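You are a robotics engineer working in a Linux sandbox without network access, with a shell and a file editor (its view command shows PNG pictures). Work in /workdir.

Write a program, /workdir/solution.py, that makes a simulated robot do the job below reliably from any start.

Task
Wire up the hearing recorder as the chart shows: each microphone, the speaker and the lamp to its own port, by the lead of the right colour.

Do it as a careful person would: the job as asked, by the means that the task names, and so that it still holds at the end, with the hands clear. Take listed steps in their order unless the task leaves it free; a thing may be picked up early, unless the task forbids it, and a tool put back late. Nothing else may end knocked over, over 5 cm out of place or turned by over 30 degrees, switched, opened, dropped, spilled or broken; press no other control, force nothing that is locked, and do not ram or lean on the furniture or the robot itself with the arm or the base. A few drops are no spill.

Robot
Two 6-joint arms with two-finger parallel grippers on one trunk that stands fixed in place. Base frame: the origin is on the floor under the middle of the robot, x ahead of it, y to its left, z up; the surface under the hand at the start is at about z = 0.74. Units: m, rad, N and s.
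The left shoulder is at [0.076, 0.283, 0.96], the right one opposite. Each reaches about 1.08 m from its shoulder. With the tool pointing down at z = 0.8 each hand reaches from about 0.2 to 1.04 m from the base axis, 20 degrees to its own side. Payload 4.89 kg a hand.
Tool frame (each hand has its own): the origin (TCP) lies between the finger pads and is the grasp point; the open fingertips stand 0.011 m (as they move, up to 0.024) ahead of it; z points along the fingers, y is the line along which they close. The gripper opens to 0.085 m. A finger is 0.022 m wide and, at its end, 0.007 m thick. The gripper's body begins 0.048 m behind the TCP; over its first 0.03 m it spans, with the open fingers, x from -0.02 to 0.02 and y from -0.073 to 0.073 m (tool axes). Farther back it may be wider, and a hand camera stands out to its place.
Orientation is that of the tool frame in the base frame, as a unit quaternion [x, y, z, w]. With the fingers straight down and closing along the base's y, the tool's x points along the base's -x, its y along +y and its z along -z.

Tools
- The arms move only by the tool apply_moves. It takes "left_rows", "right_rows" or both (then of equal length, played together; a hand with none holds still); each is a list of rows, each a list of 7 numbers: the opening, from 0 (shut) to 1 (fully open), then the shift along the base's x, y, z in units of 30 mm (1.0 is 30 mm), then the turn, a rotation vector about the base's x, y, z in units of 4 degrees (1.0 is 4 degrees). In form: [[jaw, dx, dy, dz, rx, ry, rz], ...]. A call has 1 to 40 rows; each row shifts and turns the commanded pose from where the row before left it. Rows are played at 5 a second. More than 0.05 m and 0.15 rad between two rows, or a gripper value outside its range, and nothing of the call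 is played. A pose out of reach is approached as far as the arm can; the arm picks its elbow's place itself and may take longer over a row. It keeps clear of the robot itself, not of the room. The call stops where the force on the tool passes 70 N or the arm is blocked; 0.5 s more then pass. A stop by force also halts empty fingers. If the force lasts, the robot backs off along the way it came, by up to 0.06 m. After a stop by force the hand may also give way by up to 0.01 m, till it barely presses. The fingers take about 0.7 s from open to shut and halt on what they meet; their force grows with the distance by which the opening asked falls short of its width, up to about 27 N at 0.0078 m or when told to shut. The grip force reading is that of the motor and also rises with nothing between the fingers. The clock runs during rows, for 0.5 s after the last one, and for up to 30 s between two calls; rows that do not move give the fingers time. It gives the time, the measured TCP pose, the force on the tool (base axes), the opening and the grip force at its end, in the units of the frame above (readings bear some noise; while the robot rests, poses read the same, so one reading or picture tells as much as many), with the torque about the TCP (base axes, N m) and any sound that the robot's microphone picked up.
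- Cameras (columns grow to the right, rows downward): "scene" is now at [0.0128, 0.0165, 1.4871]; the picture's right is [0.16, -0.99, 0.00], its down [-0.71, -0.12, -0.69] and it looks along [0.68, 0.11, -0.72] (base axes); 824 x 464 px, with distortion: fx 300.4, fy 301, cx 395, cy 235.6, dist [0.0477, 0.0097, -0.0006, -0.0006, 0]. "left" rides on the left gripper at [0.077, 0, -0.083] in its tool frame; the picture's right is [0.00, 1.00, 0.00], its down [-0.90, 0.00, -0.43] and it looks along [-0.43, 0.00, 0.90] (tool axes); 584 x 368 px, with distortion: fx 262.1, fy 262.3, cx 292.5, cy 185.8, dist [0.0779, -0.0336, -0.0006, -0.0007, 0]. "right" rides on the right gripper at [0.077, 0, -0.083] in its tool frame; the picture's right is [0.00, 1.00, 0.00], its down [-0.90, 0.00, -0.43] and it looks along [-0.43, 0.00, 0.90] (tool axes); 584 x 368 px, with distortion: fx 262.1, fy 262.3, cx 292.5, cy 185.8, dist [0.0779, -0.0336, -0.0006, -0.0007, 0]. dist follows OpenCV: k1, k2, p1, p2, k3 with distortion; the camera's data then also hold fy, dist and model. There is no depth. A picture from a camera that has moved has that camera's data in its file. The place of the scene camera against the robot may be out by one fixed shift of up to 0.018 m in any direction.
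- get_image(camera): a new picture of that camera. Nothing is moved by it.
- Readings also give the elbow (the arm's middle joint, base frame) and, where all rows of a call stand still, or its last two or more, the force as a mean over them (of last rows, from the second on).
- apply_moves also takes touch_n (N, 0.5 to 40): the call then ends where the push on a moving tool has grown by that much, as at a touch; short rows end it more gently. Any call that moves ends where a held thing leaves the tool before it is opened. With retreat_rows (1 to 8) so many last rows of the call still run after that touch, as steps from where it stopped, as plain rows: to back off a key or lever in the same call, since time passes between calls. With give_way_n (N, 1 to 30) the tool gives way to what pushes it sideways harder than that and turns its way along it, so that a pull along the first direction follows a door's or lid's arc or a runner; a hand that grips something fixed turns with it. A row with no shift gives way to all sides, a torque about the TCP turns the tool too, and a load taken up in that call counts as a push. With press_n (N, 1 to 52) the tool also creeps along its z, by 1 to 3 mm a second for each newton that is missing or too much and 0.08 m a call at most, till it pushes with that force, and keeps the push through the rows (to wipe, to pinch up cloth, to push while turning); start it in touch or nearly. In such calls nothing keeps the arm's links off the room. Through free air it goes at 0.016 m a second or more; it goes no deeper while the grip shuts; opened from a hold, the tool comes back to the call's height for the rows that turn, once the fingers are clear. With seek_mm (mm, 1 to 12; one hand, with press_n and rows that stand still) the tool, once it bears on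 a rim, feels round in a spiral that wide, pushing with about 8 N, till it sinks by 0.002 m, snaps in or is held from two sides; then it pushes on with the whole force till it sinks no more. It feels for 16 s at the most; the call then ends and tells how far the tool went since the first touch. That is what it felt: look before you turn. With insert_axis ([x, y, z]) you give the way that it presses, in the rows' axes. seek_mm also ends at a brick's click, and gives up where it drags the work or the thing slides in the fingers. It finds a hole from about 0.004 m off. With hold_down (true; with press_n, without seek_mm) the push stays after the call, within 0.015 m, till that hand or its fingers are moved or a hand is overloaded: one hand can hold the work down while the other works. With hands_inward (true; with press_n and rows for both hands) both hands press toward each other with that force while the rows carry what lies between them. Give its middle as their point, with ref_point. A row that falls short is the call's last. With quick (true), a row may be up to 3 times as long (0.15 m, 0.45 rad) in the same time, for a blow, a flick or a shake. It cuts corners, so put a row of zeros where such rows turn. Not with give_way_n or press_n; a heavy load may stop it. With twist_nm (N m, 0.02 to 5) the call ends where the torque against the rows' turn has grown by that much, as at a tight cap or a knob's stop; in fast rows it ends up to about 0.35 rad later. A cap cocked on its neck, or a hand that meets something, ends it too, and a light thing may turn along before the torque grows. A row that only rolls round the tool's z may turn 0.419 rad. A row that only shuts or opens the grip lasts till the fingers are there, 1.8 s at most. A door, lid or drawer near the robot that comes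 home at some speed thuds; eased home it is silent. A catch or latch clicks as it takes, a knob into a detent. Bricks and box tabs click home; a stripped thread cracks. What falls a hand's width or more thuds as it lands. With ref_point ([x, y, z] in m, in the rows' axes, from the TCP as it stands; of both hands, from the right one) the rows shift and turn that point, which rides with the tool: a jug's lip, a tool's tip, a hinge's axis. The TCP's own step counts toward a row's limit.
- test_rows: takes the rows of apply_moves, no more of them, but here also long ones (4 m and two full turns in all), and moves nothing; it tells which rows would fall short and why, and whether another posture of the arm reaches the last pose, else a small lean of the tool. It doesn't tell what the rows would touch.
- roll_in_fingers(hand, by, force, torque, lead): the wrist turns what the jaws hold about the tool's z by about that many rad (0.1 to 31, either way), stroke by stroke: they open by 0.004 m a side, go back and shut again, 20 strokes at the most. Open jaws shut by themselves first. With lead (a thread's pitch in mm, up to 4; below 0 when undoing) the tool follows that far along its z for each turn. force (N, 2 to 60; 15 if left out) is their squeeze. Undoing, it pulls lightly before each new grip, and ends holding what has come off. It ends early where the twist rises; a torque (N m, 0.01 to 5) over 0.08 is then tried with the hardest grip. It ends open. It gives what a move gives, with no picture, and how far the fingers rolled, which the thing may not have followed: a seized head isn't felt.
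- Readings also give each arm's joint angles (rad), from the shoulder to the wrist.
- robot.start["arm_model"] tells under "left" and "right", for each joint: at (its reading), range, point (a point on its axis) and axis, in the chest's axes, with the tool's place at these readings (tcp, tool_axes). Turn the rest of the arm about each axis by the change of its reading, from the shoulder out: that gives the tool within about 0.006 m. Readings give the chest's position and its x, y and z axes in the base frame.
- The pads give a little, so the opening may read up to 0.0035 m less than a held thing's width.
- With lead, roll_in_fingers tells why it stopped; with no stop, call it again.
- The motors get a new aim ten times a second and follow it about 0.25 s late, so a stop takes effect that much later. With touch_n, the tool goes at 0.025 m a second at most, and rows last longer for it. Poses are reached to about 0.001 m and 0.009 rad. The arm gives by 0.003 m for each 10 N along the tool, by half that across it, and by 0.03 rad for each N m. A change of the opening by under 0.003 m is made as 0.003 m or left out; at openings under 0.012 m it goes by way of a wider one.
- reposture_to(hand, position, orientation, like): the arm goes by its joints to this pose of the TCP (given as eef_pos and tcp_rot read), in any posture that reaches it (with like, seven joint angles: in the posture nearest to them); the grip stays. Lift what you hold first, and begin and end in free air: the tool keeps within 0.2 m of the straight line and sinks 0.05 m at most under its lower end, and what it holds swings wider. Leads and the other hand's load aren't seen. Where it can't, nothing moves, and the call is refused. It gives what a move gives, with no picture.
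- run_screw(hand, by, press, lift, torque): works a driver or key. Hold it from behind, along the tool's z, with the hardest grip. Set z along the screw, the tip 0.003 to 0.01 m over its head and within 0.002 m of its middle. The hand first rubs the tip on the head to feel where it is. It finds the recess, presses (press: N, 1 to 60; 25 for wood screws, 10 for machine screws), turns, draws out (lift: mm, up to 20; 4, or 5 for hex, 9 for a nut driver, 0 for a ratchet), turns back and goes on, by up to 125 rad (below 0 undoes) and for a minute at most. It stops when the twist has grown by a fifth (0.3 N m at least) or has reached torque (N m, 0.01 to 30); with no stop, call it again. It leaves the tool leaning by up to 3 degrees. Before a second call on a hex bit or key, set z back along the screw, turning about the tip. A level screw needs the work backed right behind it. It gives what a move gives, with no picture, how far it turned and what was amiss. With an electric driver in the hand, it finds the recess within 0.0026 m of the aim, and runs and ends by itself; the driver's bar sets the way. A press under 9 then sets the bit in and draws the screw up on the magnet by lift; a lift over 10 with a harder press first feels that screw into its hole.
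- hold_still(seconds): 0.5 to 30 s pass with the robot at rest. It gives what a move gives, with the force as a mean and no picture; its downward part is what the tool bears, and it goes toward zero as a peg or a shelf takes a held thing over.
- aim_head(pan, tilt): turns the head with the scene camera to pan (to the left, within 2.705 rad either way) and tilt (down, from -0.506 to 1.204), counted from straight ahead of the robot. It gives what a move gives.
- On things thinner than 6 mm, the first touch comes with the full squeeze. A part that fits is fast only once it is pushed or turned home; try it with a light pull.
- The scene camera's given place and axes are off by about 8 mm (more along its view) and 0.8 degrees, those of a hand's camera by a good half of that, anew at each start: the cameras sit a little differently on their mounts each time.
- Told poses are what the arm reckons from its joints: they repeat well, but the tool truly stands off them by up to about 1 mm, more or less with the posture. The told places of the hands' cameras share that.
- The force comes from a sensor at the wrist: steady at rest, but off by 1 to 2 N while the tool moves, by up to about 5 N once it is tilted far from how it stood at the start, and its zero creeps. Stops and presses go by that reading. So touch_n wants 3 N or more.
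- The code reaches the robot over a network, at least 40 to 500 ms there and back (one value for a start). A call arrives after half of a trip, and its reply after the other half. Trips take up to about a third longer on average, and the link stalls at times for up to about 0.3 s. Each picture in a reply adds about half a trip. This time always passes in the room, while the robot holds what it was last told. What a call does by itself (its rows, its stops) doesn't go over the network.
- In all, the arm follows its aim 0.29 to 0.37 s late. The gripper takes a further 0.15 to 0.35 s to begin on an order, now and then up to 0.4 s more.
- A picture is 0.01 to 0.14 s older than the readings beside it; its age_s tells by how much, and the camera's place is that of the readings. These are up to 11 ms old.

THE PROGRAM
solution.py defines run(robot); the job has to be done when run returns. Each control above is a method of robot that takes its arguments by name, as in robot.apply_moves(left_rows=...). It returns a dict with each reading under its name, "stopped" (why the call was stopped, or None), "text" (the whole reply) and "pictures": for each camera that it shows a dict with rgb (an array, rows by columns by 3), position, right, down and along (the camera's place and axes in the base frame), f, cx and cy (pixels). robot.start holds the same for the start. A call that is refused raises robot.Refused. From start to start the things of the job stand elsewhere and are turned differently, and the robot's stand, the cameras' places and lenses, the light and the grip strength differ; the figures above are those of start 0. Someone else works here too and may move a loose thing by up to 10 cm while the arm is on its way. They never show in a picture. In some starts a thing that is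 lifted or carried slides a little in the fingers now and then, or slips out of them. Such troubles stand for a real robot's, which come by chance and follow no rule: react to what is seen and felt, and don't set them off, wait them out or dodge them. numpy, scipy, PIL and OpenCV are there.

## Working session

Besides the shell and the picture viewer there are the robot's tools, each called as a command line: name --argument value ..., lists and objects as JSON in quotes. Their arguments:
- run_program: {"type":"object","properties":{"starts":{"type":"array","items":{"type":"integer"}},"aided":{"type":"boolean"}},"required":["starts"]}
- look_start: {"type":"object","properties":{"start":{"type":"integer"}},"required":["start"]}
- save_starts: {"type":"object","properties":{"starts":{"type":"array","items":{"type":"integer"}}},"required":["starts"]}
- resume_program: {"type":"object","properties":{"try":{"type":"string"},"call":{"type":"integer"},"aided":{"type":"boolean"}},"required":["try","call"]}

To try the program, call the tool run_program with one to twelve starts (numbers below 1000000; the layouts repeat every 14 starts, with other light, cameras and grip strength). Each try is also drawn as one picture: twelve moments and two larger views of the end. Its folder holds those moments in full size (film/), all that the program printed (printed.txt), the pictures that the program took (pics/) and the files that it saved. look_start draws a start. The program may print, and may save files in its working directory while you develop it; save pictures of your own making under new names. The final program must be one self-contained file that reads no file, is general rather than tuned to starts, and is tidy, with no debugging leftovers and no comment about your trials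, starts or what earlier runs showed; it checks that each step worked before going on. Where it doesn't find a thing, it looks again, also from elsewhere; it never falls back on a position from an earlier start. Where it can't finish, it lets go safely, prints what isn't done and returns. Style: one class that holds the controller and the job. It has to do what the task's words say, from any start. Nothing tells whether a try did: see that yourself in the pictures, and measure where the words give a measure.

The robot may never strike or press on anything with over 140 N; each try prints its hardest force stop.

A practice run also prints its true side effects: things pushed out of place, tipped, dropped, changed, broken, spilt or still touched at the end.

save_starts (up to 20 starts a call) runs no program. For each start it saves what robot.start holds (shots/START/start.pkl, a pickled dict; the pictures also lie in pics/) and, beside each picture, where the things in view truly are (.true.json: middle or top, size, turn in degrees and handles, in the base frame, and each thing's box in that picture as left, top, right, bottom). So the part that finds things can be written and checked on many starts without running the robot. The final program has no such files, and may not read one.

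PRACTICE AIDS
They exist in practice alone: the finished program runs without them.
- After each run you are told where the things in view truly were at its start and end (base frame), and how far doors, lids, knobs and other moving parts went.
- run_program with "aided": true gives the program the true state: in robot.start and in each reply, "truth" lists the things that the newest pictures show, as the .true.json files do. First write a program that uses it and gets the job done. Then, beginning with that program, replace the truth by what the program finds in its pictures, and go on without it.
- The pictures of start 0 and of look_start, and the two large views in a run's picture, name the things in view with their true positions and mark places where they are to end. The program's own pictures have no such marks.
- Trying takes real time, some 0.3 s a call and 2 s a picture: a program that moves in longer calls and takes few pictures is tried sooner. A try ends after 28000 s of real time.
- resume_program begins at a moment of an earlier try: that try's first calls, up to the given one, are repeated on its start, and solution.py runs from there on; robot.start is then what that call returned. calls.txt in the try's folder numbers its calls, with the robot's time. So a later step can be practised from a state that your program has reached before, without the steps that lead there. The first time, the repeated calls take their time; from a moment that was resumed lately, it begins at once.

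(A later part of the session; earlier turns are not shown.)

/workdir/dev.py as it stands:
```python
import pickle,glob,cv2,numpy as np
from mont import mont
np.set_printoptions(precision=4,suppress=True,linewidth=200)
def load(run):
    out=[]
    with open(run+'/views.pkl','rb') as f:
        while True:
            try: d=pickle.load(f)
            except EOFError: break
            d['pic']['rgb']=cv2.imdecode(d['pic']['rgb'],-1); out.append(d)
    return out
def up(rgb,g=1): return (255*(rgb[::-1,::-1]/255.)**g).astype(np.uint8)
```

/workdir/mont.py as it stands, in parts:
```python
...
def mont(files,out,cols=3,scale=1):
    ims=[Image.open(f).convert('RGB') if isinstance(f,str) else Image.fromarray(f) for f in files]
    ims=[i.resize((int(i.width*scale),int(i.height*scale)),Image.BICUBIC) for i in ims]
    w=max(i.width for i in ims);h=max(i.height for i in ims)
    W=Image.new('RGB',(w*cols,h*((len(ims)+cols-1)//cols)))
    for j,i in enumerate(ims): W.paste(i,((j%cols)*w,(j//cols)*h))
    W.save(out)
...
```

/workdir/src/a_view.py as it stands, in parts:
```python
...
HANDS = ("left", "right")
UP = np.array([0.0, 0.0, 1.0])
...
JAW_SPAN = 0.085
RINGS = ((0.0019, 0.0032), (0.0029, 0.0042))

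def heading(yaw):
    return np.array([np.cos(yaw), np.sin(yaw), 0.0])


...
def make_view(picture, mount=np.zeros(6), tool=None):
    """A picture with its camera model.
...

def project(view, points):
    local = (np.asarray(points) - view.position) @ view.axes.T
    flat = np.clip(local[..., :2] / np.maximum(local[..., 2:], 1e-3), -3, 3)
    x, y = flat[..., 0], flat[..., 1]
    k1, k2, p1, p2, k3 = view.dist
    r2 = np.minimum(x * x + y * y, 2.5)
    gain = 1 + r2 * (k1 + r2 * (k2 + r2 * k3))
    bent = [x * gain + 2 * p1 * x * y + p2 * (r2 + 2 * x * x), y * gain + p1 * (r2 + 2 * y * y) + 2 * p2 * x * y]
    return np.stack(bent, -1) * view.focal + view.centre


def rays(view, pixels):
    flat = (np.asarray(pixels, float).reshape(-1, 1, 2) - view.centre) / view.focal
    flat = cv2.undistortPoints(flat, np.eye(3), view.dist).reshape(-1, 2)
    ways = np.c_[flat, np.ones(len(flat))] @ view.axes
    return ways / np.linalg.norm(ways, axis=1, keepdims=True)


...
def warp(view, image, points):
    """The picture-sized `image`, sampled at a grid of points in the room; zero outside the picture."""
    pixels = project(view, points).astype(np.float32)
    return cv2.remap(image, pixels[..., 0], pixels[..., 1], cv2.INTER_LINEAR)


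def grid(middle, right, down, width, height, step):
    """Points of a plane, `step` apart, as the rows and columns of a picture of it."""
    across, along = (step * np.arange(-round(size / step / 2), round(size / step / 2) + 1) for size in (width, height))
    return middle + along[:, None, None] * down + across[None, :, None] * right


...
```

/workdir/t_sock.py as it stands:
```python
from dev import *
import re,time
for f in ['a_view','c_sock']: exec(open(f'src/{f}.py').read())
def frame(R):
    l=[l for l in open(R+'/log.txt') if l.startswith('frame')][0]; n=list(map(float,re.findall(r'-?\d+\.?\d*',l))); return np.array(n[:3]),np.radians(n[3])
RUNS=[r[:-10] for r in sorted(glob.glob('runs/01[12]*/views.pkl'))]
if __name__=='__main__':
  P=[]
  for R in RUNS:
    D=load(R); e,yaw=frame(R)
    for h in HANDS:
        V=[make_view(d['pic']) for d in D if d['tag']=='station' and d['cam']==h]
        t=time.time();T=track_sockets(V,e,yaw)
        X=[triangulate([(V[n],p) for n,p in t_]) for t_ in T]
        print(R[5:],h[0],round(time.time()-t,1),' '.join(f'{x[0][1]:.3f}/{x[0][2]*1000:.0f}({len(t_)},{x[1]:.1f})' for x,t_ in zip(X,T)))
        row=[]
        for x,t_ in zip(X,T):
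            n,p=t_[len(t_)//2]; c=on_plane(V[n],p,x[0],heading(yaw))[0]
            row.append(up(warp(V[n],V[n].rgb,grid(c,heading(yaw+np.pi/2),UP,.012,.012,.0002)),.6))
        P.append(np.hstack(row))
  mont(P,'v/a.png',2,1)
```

View /workdir/v/b.png

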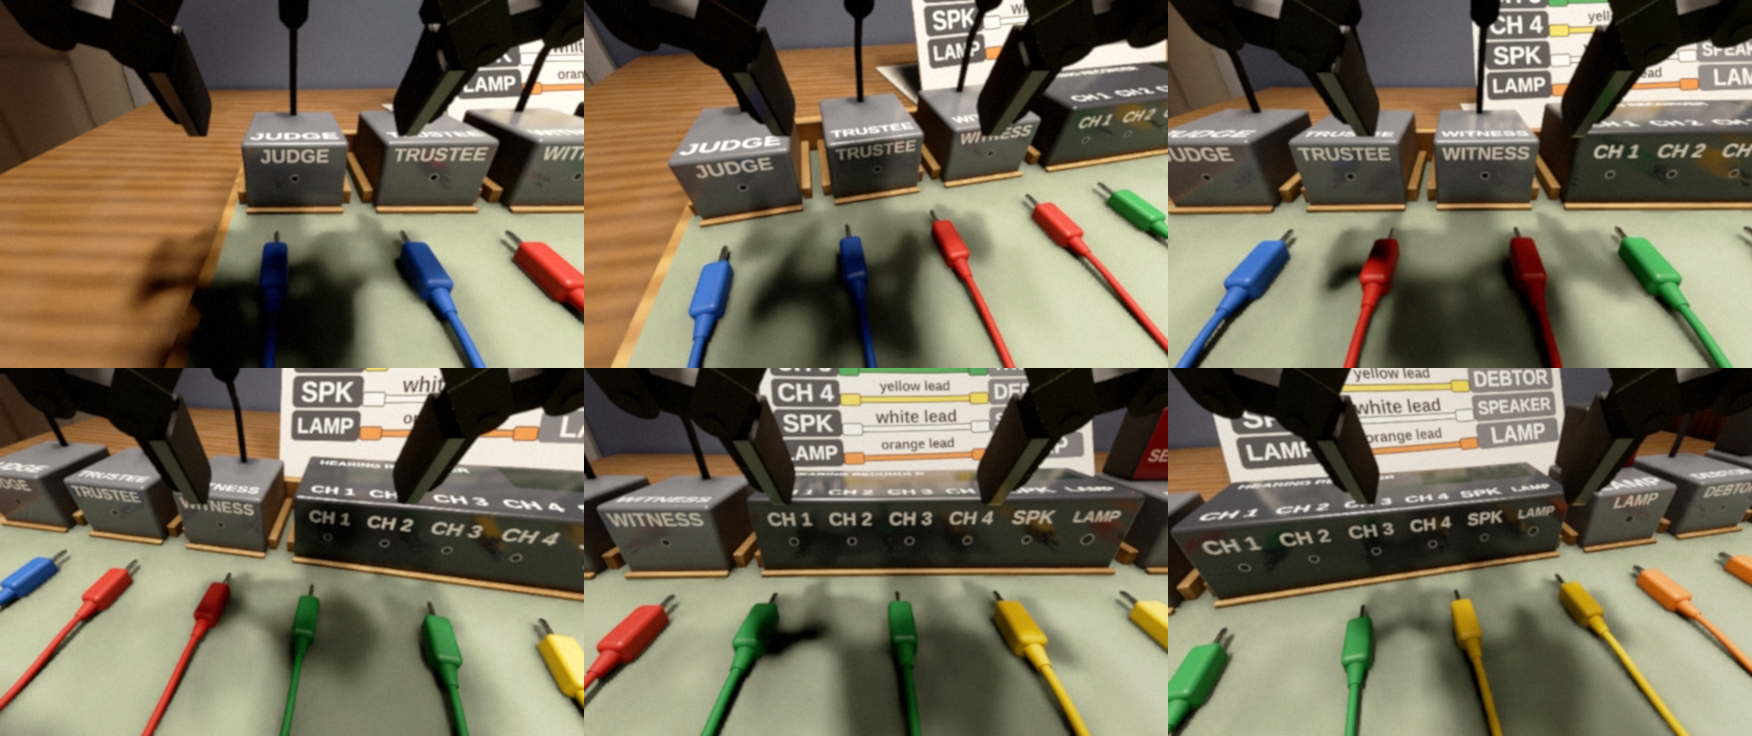

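```bash
cd /workdir && cat > t_ring.py <<'E'
from t_sock import *
# radial profiles of true rings
def find_rings2(view, middle, yaw, width, height, least=0.5):
    step = 0.0003
    points = grid(middle, heading(yaw - np.pi / 2), -UP, width + 0.014, height + 0.014, step)
    face = warp(view, np.sqrt(view.rgb.mean(-1, dtype=np.float32) + 4), points)
    radius = np.hypot(*np.mgrid[-22:23, -22:23]) * step
    score = np.zeros(np.subtract(face.shape, 44), np.float32)
    for (hole, rim), depth in itertools.product(((.0019,.0031),(.0029,.0041)), (0.2, 1.0, 3.0)):
        model = cv2.GaussianBlur(np.where(radius < hole, -depth, radius < rim).astype(np.float32), (0, 0), 1.6)
        match = cv2.matchTemplate(face, model, cv2.TM_CCOEFF_NORMED, mask=(radius < rim+0.0025).astype(np.float32))
        score = np.maximum(score, np.nan_to_num(match, posinf=0))
    score[cv2.erode(face, np.ones((25, 25)))[22:-22, 22:-22] < 1.9] = 0
    spots = np.argwhere((score > least) & (score == cv2.dilate(score, np.ones((15, 15)))))
    return [(points[r+22,c+22],score[r,c]) for r,c in spots]
for R in RUNS:
    D=load(R); e,yaw=frame(R)
    for h in HANDS:
        V=[make_view(d['pic']) for d in D if d['tag']=='station' and d['cam']==h]
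        S=[]
        for v in V:
            ahead, left = heading(yaw), heading(yaw + np.pi / 2)
            m=e-.01*ahead + ((v.position - e) @ left) * left + 0.035 * UP
            S+=find_rings2(v,m,yaw,.32,.05)
        z=np.array([s[0][2] for s in S]); sc=np.array([s[1] for s in S])
        out=[]
        for z0 in np.arange(.745,.81,.005):
            k=(z>=z0)&(z<z0+.005)
            if k.sum(): out.append(f'{z0*1000:.0f}:{k.sum()}/{np.median(sc[k]):.2f}/{sc[k].max():.2f}')
        print(R[9:],h[0],' '.join(out))
E
python t_ring.py
```

```text
start0 l 755:2/0.51/0.52 760:4/0.53/0.54 765:5/0.66/0.91 770:28/0.90/0.95 775:5/0.61/0.96 780:10/0.52/0.67 785:33/0.60/0.65 790:8/0.60/0.64 795:2/0.53/0.54 800:2/0.52/0.52
start0 r 750:9/0.53/0.57 755:2/0.54/0.55 760:4/0.54/0.55 765:1/0.53/0.53 770:9/0.93/0.96 775:27/0.90/0.96 780:3/0.54/0.54 785:8/0.61/0.64 790:43/0.58/0.73 795:5/0.51/0.58
start14 l 755:3/0.52/0.56 760:3/0.51/0.52 765:3/0.57/0.89 770:27/0.89/0.97 775:7/0.52/0.95 780:3/0.53/0.53 785:59/0.56/0.73 790:21/0.54/0.75 795:1/0.65/0.65
start14 r 750:2/0.53/0.55 755:3/0.52/0.54 760:6/0.54/0.57 765:6/0.74/0.96 770:30/0.86/0.98 775:3/0.53/0.55 780:3/0.52/0.53 785:58/0.58/0.81 790:28/0.59/0.73 795:1/0.57/0.57 800:1/0.51/0.51
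start16 l 750:1/0.50/0.50 755:1/0.59/0.59 760:7/0.52/0.64 765:19/0.89/0.94 770:18/0.95/0.97 780:16/0.53/0.57 785:66/0.55/0.72 790:1/0.54/0.54 795:1/0.63/0.63
start16 r 750:2/0.53/0.54 755:4/0.55/0.59 760:1/0.52/0.52 765:3/0.51/0.53 770:33/0.93/0.98 775:9/0.51/0.59 785:50/0.59/0.85 790:8/0.66/0.74 795:5/0.53/0.57
start17 l 745:7/0.54/0.57 750:2/0.55/0.57 760:4/0.52/0.54 765:8/0.53/0.71 770:4/0.51/0.57 775:35/0.92/0.97 780:2/0.52/0.54 785:2/0.51/0.51 790:53/0.57/0.68 795:4/0.57/0.64
start17 r 745:2/0.53/0.55 750:13/0.53/0.58 755:2/0.52/0.53 760:3/0.52/0.53 770:2/0.51/0.51 775:32/0.87/0.97 780:3/0.51/0.51 785:8/0.52/0.58 790:48/0.60/0.81 795:2/0.55/0.59
start19 l 750:1/0.50/0.50 755:3/0.51/0.52 760:4/0.55/0.61 765:29/0.91/0.97 770:5/0.53/0.91 775:1/0.57/0.57 780:44/0.54/0.70 785:23/0.55/0.73 790:1/0.53/0.53 795:5/0.52/0.64
start19 r 745:6/0.53/0.56 750:3/0.51/0.53 760:1/0.55/0.55 765:2/0.52/0.54 770:3/0.54/0.54 775:32/0.91/0.98 780:2/0.53/0.53 785:1/0.58/0.58 790:53/0.62/0.86 795:6/0.52/0.65
start35 l 750:1/0.51/0.51 760:9/0.53/0.58 765:4/0.62/0.92 770:31/0.81/0.93 775:1/0.52/0.52 780:2/0.53/0.53 785:65/0.60/0.70 790:35/0.59/0.74 795:1/0.61/0.61
start35 r 750:1/0.53/0.53 755:5/0.50/0.51 760:5/0.53/0.57 765:3/0.54/0.56 770:31/0.91/0.97 775:9/0.60/0.91 780:2/0.52/0.53 785:25/0.59/0.86 790:38/0.64/0.85 795:1/0.59/0.59
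start41 l 745:3/0.55/0.56 750:5/0.54/0.58 755:1/0.52/0.52 760:2/0.51/0.52 765:4/0.51/0.56 770:2/0.53/0.53 775:29/0.91/0.97 780:2/0.73/0.93 785:4/0.52/0.53 790:48/0.55/0.68 795:15/0.52/0.68
start41 r 755:1/0.51/0.51 760:3/0.54/0.59 765:3/0.55/0.58 770:26/0.88/0.99 775:9/0.92/0.96 780:1/0.54/0.54 785:18/0.59/0.68 790:55/0.56/0.86 795:3/0.52/0.56 800:1/0.54/0.54
start50 l 745:1/0.55/0.55 750:4/0.54/0.56 755:1/0.50/0.50 760:2/0.53/0.54 765:5/0.55/0.94 770:24/0.92/0.96 775:9/0.91/0.93 780:4/0.51/0.51 785:39/0.57/0.69 790:12/0.52/0.60 795:1/0.65/0.65
start50 r 750:3/0.52/0.57 755:3/0.52/0.52 760:4/0.53/0.56 765:3/0.56/0.57 770:16/0.76/0.97 775:25/0.88/0.95 780:1/0.51/0.51 785:21/0.56/0.82 790:49/0.58/0.80 795:8/0.53/0.67 800:2/0.51/0.51
start52 l 755:5/0.52/0.56 760:4/0.50/0.51 765:4/0.52/0.65 770:34/0.93/0.97 775:6/0.53/0.91 780:1/0.54/0.54 785:54/0.53/0.70 790:17/0.65/0.71 800:1/0.54/0.54
start52 r 755:5/0.52/0.55 760:3/0.52/0.62 765:5/0.90/0.93 770:28/0.92/0.98 775:4/0.58/0.62 780:2/0.55/0.57 785:58/0.57/0.86 790:6/0.61/0.75 795:3/0.54/0.57
start54 l 745:1/0.58/0.58 750:2/0.52/0.52 755:1/0.52/0.52 760:6/0.53/0.54 765:10/0.78/0.95 770:28/0.92/0.96 775:3/0.53/0.68 780:16/0.54/0.70 785:51/0.55/0.69 790:4/0.65/0.71 795:2/0.58/0.65 800:3/0.53/0.57
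start54 r 745:2/0.53/0.55 750:6/0.55/0.58 755:1/0.51/0.51 760:4/0.52/0.54 765:2/0.58/0.63 770:2/0.55/0.55 775:33/0.90/0.98 780:6/0.52/0.57 785:2/0.56/0.59 790:45/0.57/0.86 795:24/0.55/0.82 800:1/0.56/0.56
start57 l 745:5/0.54/0.54 750:4/0.53/0.55 760:7/0.51/0.58 765:6/0.53/0.66 770:1/0.51/0.51 775:34/0.88/0.95 780:1/0.51/0.51 785:2/0.51/0.51 790:37/0.58/0.64 795:4/0.51/0.61
start57 r 745:4/0.54/0.56 750:2/0.55/0.55 755:3/0.53/0.53 760:1/0.51/0.51 765:3/0.52/0.61 770:5/0.55/0.60 775:40/0.93/0.98 780:2/0.54/0.58 785:1/0.57/0.57 790:45/0.62/0.87 795:14/0.60/0.72
```

```bash
cd /workdir && cat > t_f.py <<'E'
from t_sock import *
P=[]
for R in RUNS[:6]:
    D=load(R)
    for d in D:
        if d['tag']=='finger' and d['cam']=='left':
            v=make_view(d['pic']); p,r=d['tool']
            im=cv2.resize((255*(v.rgb/255.)**.6).astype(np.uint8),None,fx=3,fy=3,interpolation=cv2.INTER_CUBIC)
            for sx in (-1,1):
              for y in (.0425,.0495,-.0425,-.0495):
                q=project(v,p+r.apply([sx*.011,y,.011]))
                cv2.circle(im,tuple(np.round(q*3+1).astype(int)),2,(255,0,0),-1)
            P.append(im[180*3:300*3,140*3:440*3][::-1,::-1].copy()); break
mont(P,'v/a.png',2,1)
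E
rm -f v/a.png; python t_f.py
```

```text
(no output)
```

View /workdir/v/a.png

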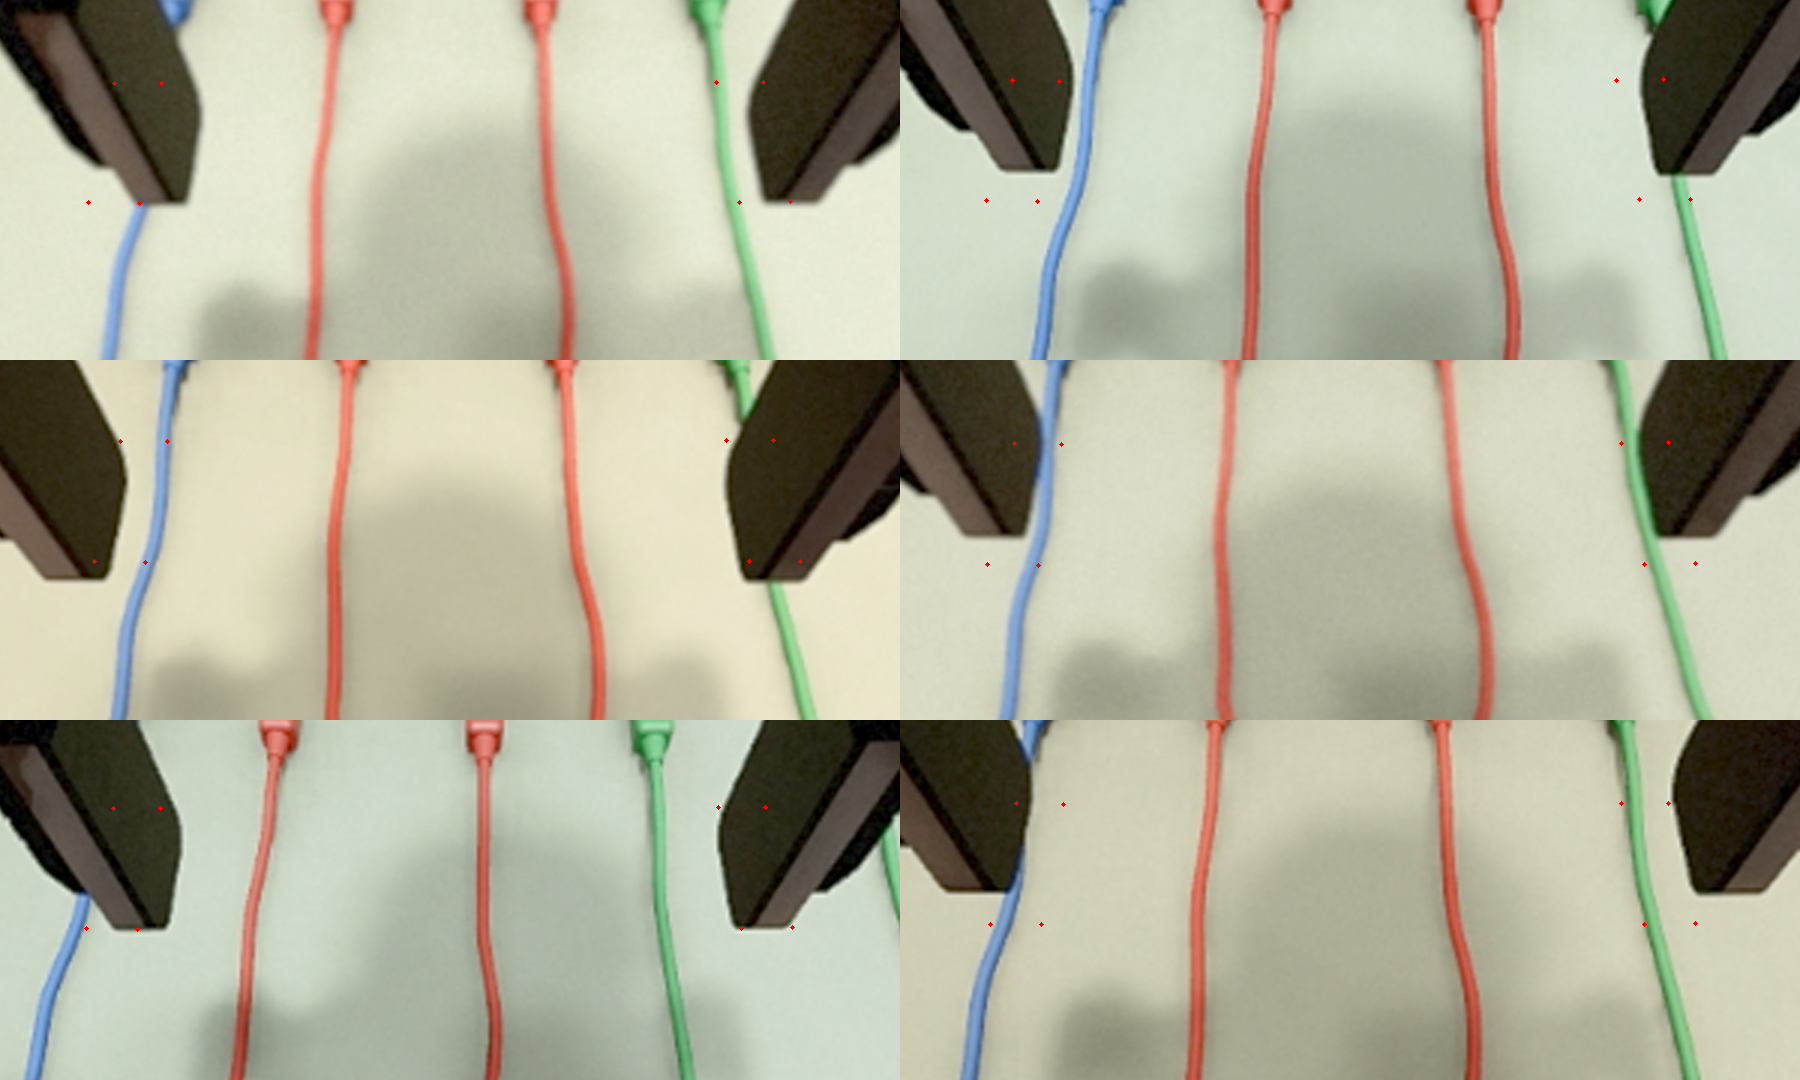

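```bash
cd /workdir && cat > src/c_sock.py <<'E'


# Sockets and the hand cameras' mounts

def best_spots(score, least, reach):
    """The peaks of a score map, best first: (score, row, column), to a fraction of a cell."""
    def offset(three):
        return 0.5 * (three[0] - three[2]) / min(three[0] - 2 * three[1] + three[2], -1e-9)

    peaks = (score > least) & (score == cv2.dilate(score, np.ones((reach, reach))))
    spots = [(score[r, c], r + offset(score[r - 1:r + 2, c]), c + offset(score[r, c - 1:c + 2]))
             for r, c in np.argwhere(peaks[1:-1, 1:-1]) + 1]
    return sorted(spots, reverse=True)


def match(image, model, window):
    score = cv2.matchTemplate(image, model, cv2.TM_CCOEFF_NORMED, mask=window.astype(np.float32))
    return np.nan_to_num(score, posinf=0, neginf=0)


def find_rings(view, middle, yaw, width, height, least=0.72):
    """Sockets (a hole in a light ring) on the upright plane through `middle`, best first: (score, pixel)."""
    step, half = 0.0003, 22
    right = heading(yaw - np.pi / 2)
    points = grid(middle, right, -UP, width + 2 * half * step, height + 2 * half * step, step)
    face = warp(view, np.sqrt(view.rgb.mean(-1, dtype=np.float32) + 4), points)
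    radius = np.hypot(*np.mgrid[-half:half + 1, -half:half + 1]) * step
    score = 0
    for (hole, rim), depth in itertools.product(RINGS, (0.2, 1.0, 3.0)):
        model = cv2.GaussianBlur(np.where(radius < hole, -depth, radius < rim).astype(np.float32), (0, 0), 1.6)
        score = np.maximum(score, match(face, model, radius < rim + 0.0025))
    score[cv2.erode(face, np.ones((25, 25)))[half:-half, half:-half] < 1.9] = 0
    return [(value, project(view, points[half, half] + step * (column * right - row * UP)))
            for value, row, column in best_spots(score, least, 15)]


def find_fingertips(view):
    """The open fingers' tips against the mat: (point in the room, pixel) for each one that is seen."""
    step, half = 0.0002, 30
    place, turn = view.tool
    toward, across = turn.apply([1, 0, 0]), turn.apply([0, 1, 0])
    x, y = np.mgrid[-half:half + 1, -half:half + 1] * step
    found = []
    for side in (1, -1):
        tip = place + turn.apply([FINGER_WIDTH / 2, side * (JAW_SPAN + FINGER_THICK) / 2, OPEN_TIP])
        points = grid(tip, side * across, toward, 0.04, 0.05, step)
        shade = np.clip(warp(view, view.rgb.max(-1).astype(np.float32), points), 50, 110)
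        finger = (x < 0) & (y > -FINGER_THICK / 2) & (y < FINGER_THICK / 2 - 0.75 * x)
        model = cv2.GaussianBlur(1 - finger.astype(np.float32), (0, 0), 1.5)
        for _, row, column in best_spots(match(shade, model, np.abs(x) < 0.004), 0.8, 15)[:1]:
            found.append((tip, project(view, points[half, half] + step * (column * side * across + row * toward))))
    return found


def triangulate(sightings):
    """The point nearest to the rays of (view, pixel) pairs, and its worst miss in pixels."""
    across = [np.eye(3) - np.outer(way, way) for way in (rays(view, pixel)[0] for view, pixel in sightings)]
    pull = sum(m @ view.position for m, (view, _) in zip(across, sightings))
    point = np.linalg.lstsq(sum(across), pull, rcond=None)[0]
    return point, max(np.linalg.norm(project(view, point) - pixel) for view, pixel in sightings)


def track_sockets(views, edge, yaw):
    """The row of sockets over the mat's far edge: for each socket, its (view number, pixel) sightings."""
    ahead, left = heading(yaw), heading(yaw + np.pi / 2)
    seen = [(number, pixel, score) for number, view in enumerate(views) for score, pixel in
            find_rings(view, edge + ((view.position - edge) @ left) * left + 0.03 * UP, yaw, 0.32, 0.05)]
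    if len(seen) < 4:
        return []
    number, pixels, score = (np.array(column) for column in zip(*seen))
    origin = np.array([views[n].position for n in number])
    way = np.array([rays(views[n], pixel)[0] for n, pixel in zip(number, pixels)])

    def row_at(depth):
        """Where the rays meet the upright plane `depth` behind the edge, and the height at which most agree."""
        hits = origin + way * (((edge - origin) @ ahead + depth) / (way @ ahead))[:, None]
        close = (np.linalg.norm(hits[:, None] - hits, axis=-1) < 0.003) & (number[:, None] != number)
        votes = (np.abs(hits[:, None, 2] - hits[:, 2]) < 0.002) @ (close.sum(1) * (score - 0.7))
        return votes.max(), hits, hits[votes.argmax(), 2]

    _, hits, level = max((row_at(depth) for depth in np.arange(-0.04, 0.025, 0.001)), key=lambda row: row[0])
    members = np.flatnonzero(np.abs(hits[:, 2] - level) < 0.0055)
    members = members[np.argsort(-hits[members] @ left)]
    tracks = []
    for group in np.split(members, 1 + np.flatnonzero(np.abs(np.diff(hits[members] @ left)) > 0.012)):
        for count in range(min(len(group), 6), 1, -1):
            fits = [(triangulate([(views[number[i]], pixels[i]) for i in some])[1], some)
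                    for some in itertools.combinations(group, count) if len(set(number[list(some)])) == count]
            if fits and min(fits)[0] < 4:
                tracks.append([(number[i], pixels[i]) for i in min(fits)[1]])
                break
    return tracks


def fit_mount(views, tracks, tip_view, tips):
    """The camera's true seat on the hand, from sockets seen in several views and from the fingertips."""
    def misses(mount):
        moved = [remount(view, mount) for view in views]
        errors = [mount / MOUNT_PLAY]
        for track in tracks:
            point, _ = triangulate([(moved[n], pixel) for n, pixel in track])
            errors += [(project(moved[n], point) - pixel) / 0.4 for n, pixel in track]
        errors += [(project(remount(tip_view, mount), tip) - pixel) / 0.2 for tip, pixel in tips]
        return np.concatenate(errors)

    return least_squares(misses, np.zeros(6), x_scale=MOUNT_PLAY, loss="soft_l1", f_scale=2.0, diff_step=None).x
E
python - <<'E'
s=open('/workdir/src/a_view.py').read()
s=s.replace('''RINGS = ((0.0019, 0.0032), (0.0029, 0.0042))''','''FINGER_WIDTH, FINGER_THICK, OPEN_TIP = 0.022, 0.007, 0.011
MOUNT_PLAY = np.array([0.004, 0.004, 0.006, 0.01, 0.01, 0.01])
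RINGS = ((0.0019, 0.0031), (0.0029, 0.0041))''')
s=s.replace('''def project(view, points):''','''def remount(view, mount):
    return make_view(view.picture, mount, view.tool)


def project(view, points):''')
open('/workdir/src/a_view.py','w').write(s)
E
cat > t_cal.py <<'E'
from t_sock import *
import json
SY=np.array([.425,.3375,.25,.17,.132,.094,.056,.018,-.02,-.1,-.1875,-.275])
PY=dict(blue=(.436,.364),red=(.306,.234),green=(.176,.104),yellow=(.046,-.026),white=(-.214,-.286))
def layout(D):
    T={}
    for d in D:
        for t in d['truth'] or []:
            if t['name'].endswith(' plug') and t['name'].split()[0] in PY: T[(t['name'].split()[0],tuple(t['centre']))]=1
    A=[];B=[]
    for c in PY:
        p=sorted([np.array(k[1]) for k in T if k[0]==c],key=lambda p:-p[1])
        if p and p[0][1]-p[-1][1]>.03: A+=[[.777,PY[c][0]],[.777,PY[c][1]]]; B+=[p[0][:2],p[-1][:2]]
    A=np.array(A);B=np.array(B); a=A-A.mean(0); b=B-B.mean(0)
    th=np.arctan2((a[:,0]*b[:,1]-a[:,1]*b[:,0]).sum(),(a*b).sum()); Rm=np.array([[np.cos(th),-np.sin(th)],[np.sin(th),np.cos(th)]])
    return lambda p: np.r_[(p[:2]-B.mean(0))@Rm+A.mean(0),p[2]], th
if __name__=='__main__':
  out={}
  for R in RUNS:
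    D=load(R); e,yaw=frame(R); back,th=layout(D)
    for h in HANDS:
        V=[make_view(d['pic'],tool=d['tool']) for d in D if d['tag']=='station' and d['cam']==h]
        F=[make_view(d['pic'],tool=d['tool']) for d in D if d['tag']=='finger' and d['cam']==h]
        T=track_sockets(V,e,yaw); tips=find_fingertips(F[0]); t2=find_fingertips(F[1])
        t=time.time(); m=fit_mount(V,T,F[0],tips); t=time.time()-t
        W=[remount(v,m) for v in V]
        X=[triangulate([(W[n],p) for n,p in t_]) for t_ in T]
        P=np.array([back(x[0]) for x in X]); P[:,0]-=.8325; P[:,2]-=.776; P[:,1]-=SY[np.abs(P[:,1:2]-SY).argmin(1)]
        print(R[9:],h[0],len(T),len(tips),f'{t:.1f}s',np.round(np.abs(np.array([a[1] for a in tips])-[a[1] for a in t2]).max(),2),np.round(m[:3]*1000,1),np.round(np.degrees(m[3:]),2),'px',round(max(x[1] for x in X),2),'mean',np.round(P.mean(0)*1000,1),'sd',np.round(P.std(0)*1000,1))
        out[R,h]=m,[x[0] for x in X]
  pickle.dump(out,open('cal.pkl','wb'))
E
python t_cal.py
```

```text
start0 l 9 2 0.2s 0.12 [ 3.6 -1.4 -4. ] [-0.39  0.7  -0.19] px 0.34 mean [-1.7  0.5 -2.1] sd [0.3 0.1 0.1]
start0 r 8 2 0.1s 0.23 [-2.4 -1.8 -7. ] [-0.15 -0.34  0.15] px 0.39 mean [-2.8 -0.2 -2.3] sd [0.4 0.4 0.2]
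start14 l 8 2 0.2s 0.15 [ 1.8 -3.6 -0.1] [ 0.05  0.28 -0.49] px 0.33 mean [-2.3 -0.1 -1.7] sd [0.4 0.3 0.3]
start14 r 8 2 0.1s 0.66 [ 0.1 -3.   4.8] [-0.12 -0.08 -0.03] px 0.31 mean [-1.8  0.4 -1.6] sd [0.4 0.2 0.3]
start16 l 8 2 0.2s 0.18 [-1.5  2.7  5.9] [-0.55 -0.57  0.03] px 0.67 mean [-1.9  0.4 -1.1] sd [0.3 0.2 0.1]
start16 r 9 2 0.2s 0.23 [-2.6  0.2 -3.5] [ 0.21  0.39 -0.27] px 0.36 mean [-2.1  0.1 -1.9] sd [0.5 0.3 0.2]
start17 l 9 2 0.2s 0.32 [ 1.6 -4.   4.9] [-0.66 -0.75  0.04] px 0.74 mean [-3.3  0.1 -2.7] sd [0.6 0.4 0.4]
start17 r 8 2 0.2s 0.5 [-5.8 -0.5 -2. ] [-0.45  0.03 -0.28] px 0.39 mean [-1.6 -0.1 -1.8] sd [0.4 0.3 0.2]
start19 l 9 2 0.1s 0.23 [ 1.1 -0.8 -6.5] [0.07 0.21 0.04] px 0.29 mean [-2.  0. -2.] sd [0.2 0.2 0.2]
start19 r 8 2 0.2s 0.14 [ 1.1 -6.9 -1. ] [-0.45  0.04 -0.22] px 0.54 mean [-1.4  0.2 -1. ] sd [0.9 0.4 0.5]
start35 l 8 2 0.2s 0.23 [ 1.3 -1.9 12. ] [-0.19 -0.06 -0.1 ] px 0.92 mean [-3.6  1.2 -1.6] sd [0.7 0.3 0.5]
start35 r 8 2 0.1s 0.06 [ 2.2 -4.7 -0.1] [-0.57  0.13 -0.57] px 0.51 mean [-2.7 -0.  -1.5] sd [0.6 0.3 0.3]
start41 l 9 2 0.2s 0.17 [-0.  -6.2 -2.2] [-0.92 -0.4   0.38] px 0.7 mean [-2.6 -1.  -1.9] sd [0.8 0.3 0.4]
start41 r 8 2 0.2s 0.23 [-2.6  0.8  9.3] [-0.38 -0.39 -0.15] px 0.87 mean [-4.  -0.5 -1.7] sd [0.7 0.4 0.4]
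start50 l 9 2 0.2s 0.08 [ 3.  1. -5.] [-1.33 -0.18  0.68] px 0.38 mean [-1.7 -0.1 -1.4] sd [0.4 0.3 0.2]
start50 r 9 2 0.1s 0.27 [ 1.3 -1.5  9. ] [-0.34 -0.4  -0.21] px 0.58 mean [-3.5 -0.3 -1.6] sd [0.8 0.5 0.4]
start52 l 8 2 0.1s 0.16 [-0.8 -4.2 -4. ] [-0.29 -0.02  0.02] px 0.27 mean [-1.8  0.  -1.3] sd [0.4 0.2 0.2]
start52 r 9 2 0.2s 0.14 [ 2.6 -0.6 -3.9] [ 0.16 -0.04  0.17] px 0.4 mean [-2.2  0.  -1.3] sd [0.3 0.3 0.2]
start54 l 8 2 0.1s 0.18 [ 2.1 -0.7  0.3] [-0.13  0.42 -0.14] px 0.43 mean [-2.   0.8 -2.5] sd [0.3 0.3 0.3]
start54 r 9 2 0.2s 0.56 [ 3.5 -4.   7.4] [-0.5   0.23 -0.23] px 0.68 mean [-3.6 -1.3 -1.4] sd [0.6 0.5 0.3]
start57 l 9 2 0.2s 0.54 [ 0.8 -1.4 -2.1] [-0.8   0.01  0.21] px 0.64 mean [-2.1 -0.6 -2. ] sd [0.3 0.2 0.2]
start57 r 9 2 0.2s 0.34 [ 1.7 -1.7  7.2] [-0.33 -0.35 -0.01] px 0.38 mean [-2.8  0.2 -1.1] sd [0.4 0.2 0.2]
```

```bash
cd /workdir && cat > t_cal2.py <<'E'
from t_cal import *
def rem(v,m):
    w=remount(v,m[:6]); w.focal=w.focal*(1+m[6]); w.centre=w.centre+m[7:9]; w.dist=w.dist+[m[9],0,0,0,0]; return w
for R in RUNS:
    D=load(R); e,yaw=frame(R); back,th=layout(D)
    for h in HANDS:
        V=[make_view(d['pic'],tool=d['tool']) for d in D if d['tag']=='station' and d['cam']==h]
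        F=[make_view(d['pic'],tool=d['tool']) for d in D if d['tag']=='finger' and d['cam']==h]
        T=track_sockets(V,e,yaw); tips=find_fingertips(F[0])
        PL=np.r_[MOUNT_PLAY,.02,3,3,.01]
        def misses(m):
            W=[rem(v,m) for v in V]; E=[m/PL]
            for t in T:
                p,_=triangulate([(W[n],q) for n,q in t]); E+=[(project(W[n],p)-q)/.2 for n,q in t]
            E+=[(project(rem(F[0],m),tip)-q)/.2 for tip,q in tips]
            return np.concatenate(E)
        m=least_squares(misses,np.zeros(10),x_scale=PL,loss='soft_l1',f_scale=2).x
        W=[rem(v,m) for v in V]
        X=[triangulate([(W[n],p) for n,p in t_]) for t_ in T]
        P=np.array([back(x[0]) for x in X]); P[:,0]-=.8325; P[:,2]-=.776; P[:,1]-=SY[np.abs(P[:,1:2]-SY).argmin(1)]
        print(R[9:],h[0],np.round(m[:3]*1000,1),np.round(np.degrees(m[3:6]),2),np.round(m[6:],3),'px',round(max(x[1] for x in X),2),'mean',np.round(P.mean(0)*1000,1),'sd',np.round(P.std(0)*1000,1))
E
python t_cal2.py
```

```text
start0 l [ 3.2 -1.5 -4.7] [-0.33  0.74 -0.21] [ 0.006 -0.684 -0.585 -0.001] px 0.28 mean [-1.4  0.7 -2.2] sd [0.3 0.1 0.1]
start0 r [-2.  -2.1 -6.7] [-0.1  -0.35  0.19] [-0.002  0.885 -0.807 -0.002] px 0.29 mean [-2.9 -0.5 -2. ] sd [0.5 0.4 0.3]
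start14 l [ 1.6 -3.6 -0.4] [ 0.02  0.32 -0.48] [ 0.003 -0.433  0.185 -0.   ] px 0.35 mean [-2.2  0.  -1.8] sd [0.4 0.3 0.3]
start14 r [-0.2 -3.   4.5] [-0.34 -0.07 -0.02] [ 0.004 -0.521  1.032  0.   ] px 0.32 mean [-1.5  0.5 -1.8] sd [0.5 0.2 0.3]
start16 l [-3.   2.7  5.1] [-0.67 -0.43  0.04] [ 0.008 -3.161  0.785 -0.002] px 0.46 mean [-1.6  1.3 -1.3] sd [0.3 0.2 0.2]
start16 r [-3.3  0.2 -3.8] [ 0.03  0.44 -0.27] [ 0.003 -1.281  0.865 -0.001] px 0.26 mean [-1.9  0.5 -2.1] sd [0.4 0.3 0.1]
start17 l [ 1.6 -3.9  0.6] [-0.55 -0.73  0.05] [ 0.037  0.097 -0.083  0.006] px 0.36 mean [-1.3 -0.1 -4.2] sd [0.4 0.2 0.2]
start17 r [-5.8 -0.6 -3.5] [-0.66 -0.01 -0.29] [ 0.014 -0.368  0.895 -0.001] px 0.32 mean [-0.8  0.  -2.3] sd [0.3 0.2 0.1]
start19 l [ 0.9 -0.6 -6.9] [-0.18  0.25  0.04] [ 0.005 -0.339  1.552 -0.001] px 0.29 mean [-1.8  0.2 -2.3] sd [0.2 0.2 0.2]
start19 r [ 1.9 -7.1 -2.7] [-0.48 -0.02 -0.2 ] [ 0.015  1.678 -0.261 -0.   ] px 0.47 mean [-0.9 -0.2 -1.3] sd [0.9 0.5 0.6]
start35 l [ 2.3 -1.7  6.1] [-0.04 -0.23 -0.1 ] [ 0.056  1.773 -0.017  0.01 ] px 0.39 mean [-0.9  0.5 -3.7] sd [0.7 0.2 0.4]
start35 r [ 1.  -4.7 -1.3] [-0.51  0.27 -0.56] [ 0.009 -2.053 -0.419  0.004] px 0.49 mean [-2.2  0.6 -1.8] sd [0.4 0.2 0.2]
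start41 l [-2.  -6.1 -4.1] [-0.81 -0.19  0.36] [ 0.016 -3.548 -0.12   0.002] px 0.39 mean [-1.9  0.1 -2.5] sd [0.8 0.4 0.4]
start41 r [-2.6  0.2  5.6] [-0.99 -0.38 -0.14] [ 0.038 -0.245  1.704  0.004] px 0.29 mean [-1.5 -0.2 -3. ] sd [0.3 0.3 0.1]
start50 l [ 2.1  0.9 -5.9] [-1.47 -0.09  0.67] [ 0.008 -1.671  0.541 -0.001] px 0.25 mean [-1.3  0.5 -1.6] sd [0.5 0.4 0.3]
start50 r [ 0.6 -1.5  5.7] [-0.25 -0.31 -0.18] [ 0.03  -1.364 -0.424  0.005] px 0.2 mean [-1.7  0.4 -2.8] sd [0.4 0.2 0.2]
start52 l [-1.1 -4.2 -3.6] [-0.4   0.01  0.02] [-0.003 -0.535  0.314  0.   ] px 0.23 mean [-1.8  0.1 -1.2] sd [0.4 0.2 0.2]
start52 r [ 2.2 -0.7 -3. ] [0.08 0.03 0.18] [-0.006 -0.586  0.224 -0.003] px 0.36 mean [-2.5  0.2 -1. ] sd [0.4 0.3 0.2]
start54 l [ 2.  -0.6 -2.3] [-0.25  0.45 -0.15] [ 0.024 -0.047  0.832 -0.001] px 0.38 mean [-0.9  0.8 -3.3] sd [0.2 0.3 0.2]
start54 r [ 3.1 -4.2  5.4] [-0.66  0.26 -0.21] [ 0.019 -0.91   0.346  0.   ] px 0.42 mean [-2.5 -1.  -2. ] sd [0.5 0.4 0.2]
start57 l [-0.7 -1.3 -3.8] [-0.77  0.15  0.2 ] [ 0.015 -2.702  0.304 -0.   ] px 0.29 mean [-1.6  0.4 -2.4] sd [0.3 0.3 0.3]
start57 r [ 1.4 -1.8  6.2] [-0.48 -0.35  0.01] [ 0.01  -0.665  0.487  0.   ] px 0.3 mean [-2.2  0.4 -1.4] sd [0.3 0.2 0.2]
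```

```bash
cd /workdir && python - <<'E'
s=open('src/a_view.py').read()
s=s.replace('''FINGER_WIDTH, FINGER_THICK, OPEN_TIP = 0.022, 0.007, 0.011
''','''FINGER_THICK = 0.007
FINGER_END = 0.0097  # an open finger's rounded end, from the TCP: toward the camera, and as far ahead
''')
open('src/a_view.py','w').write(s)
s=open('src/c_sock.py').read()
s=s.replace("[FINGER_WIDTH / 2, side * (JAW_SPAN + FINGER_THICK) / 2, OPEN_TIP]","[FINGER_END, side * (JAW_SPAN + FINGER_THICK) / 2, FINGER_END]").replace(", diff_step=None","")
open('src/c_sock.py','w').write(s)
E
sed -i 's/P\[:,0\]-=.8325/P[:,0]-=.831/' t_cal.py; python t_cal.py | cut -c1-9,60-; cat > t_v.py <<'E'
from t_sock import *
P=[]
for R in RUNS:
    D=load(R); P+=[up(d['pic']['rgb']) for d in D if d['tag']=='chart' and d['cam']=='right'][1:]
mont(P,'v/a.png',3,1)
E
rm -f v/a.png; python t_v.py
```

```text
start0 l  px 0.27 mean [ 0.2  0.5 -0.5] sd [0.2 0.1 0.1]
start0 r  px 0.38 mean [-0.8 -0.2 -0.7] sd [0.3 0.3 0.1]
start14 l] px 0.29 mean [-0.4 -0.1 -0.1] sd [0.4 0.3 0.3]
start14 r] px 0.27 mean [ 0.3  0.4 -0.1] sd [0.4 0.2 0.3]
start16 l] px 0.57 mean [0.1 0.4 0.4] sd [0.2 0.1 0.1]
start16 r] px 0.36 mean [-0.2  0.  -0.4] sd [0.4 0.3 0.1]
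start17 l] px 0.7 mean [-1.3  0.1 -1.2] sd [0.5 0.4 0.3]
start17 r] px 0.38 mean [ 0.4 -0.1 -0.3] sd [0.3 0.2 0.1]
start19 lx 0.23 mean [-0.   0.  -0.5] sd [0.1 0.2 0.1]
start19 r] px 0.44 mean [0.5 0.2 0.5] sd [0.8 0.4 0.4]
start35 l] px 0.98 mean [-1.4  1.1  0. ] sd [0.5 0.3 0.4]
start35 r] px 0.36 mean [-0.7  0.   0.1] sd [0.5 0.3 0.2]
start41 l px 0.64 mean [-0.7 -0.9 -0.4] sd [0.7 0.3 0.4]
start41 r] px 0.76 mean [-1.9 -0.4 -0.2] sd [0.5 0.4 0.3]
start50 l] px 0.28 mean [ 0.1 -0.1  0.1] sd [0.3 0.3 0.2]
start50 rx 0.49 mean [-1.4 -0.2 -0.1] sd [0.7 0.4 0.3]
start52 l px 0.23 mean [ 0.1 -0.1  0.2] sd [0.3 0.2 0.1]
start52 r] px 0.37 mean [-0.2  0.   0.2] sd [0.3 0.3 0.2]
start54 l] px 0.47 mean [-0.1  0.8 -0.9] sd [0.2 0.3 0.2]
start54 r] px 0.63 mean [-1.6 -1.3  0.1] sd [0.4 0.4 0.2]
start57 l] px 0.57 mean [-0.3 -0.6 -0.4] sd [0.2 0.2 0.1]
start57 rx 0.38 mean [-0.8  0.2  0.4] sd [0.2 0.2 0.2]
```

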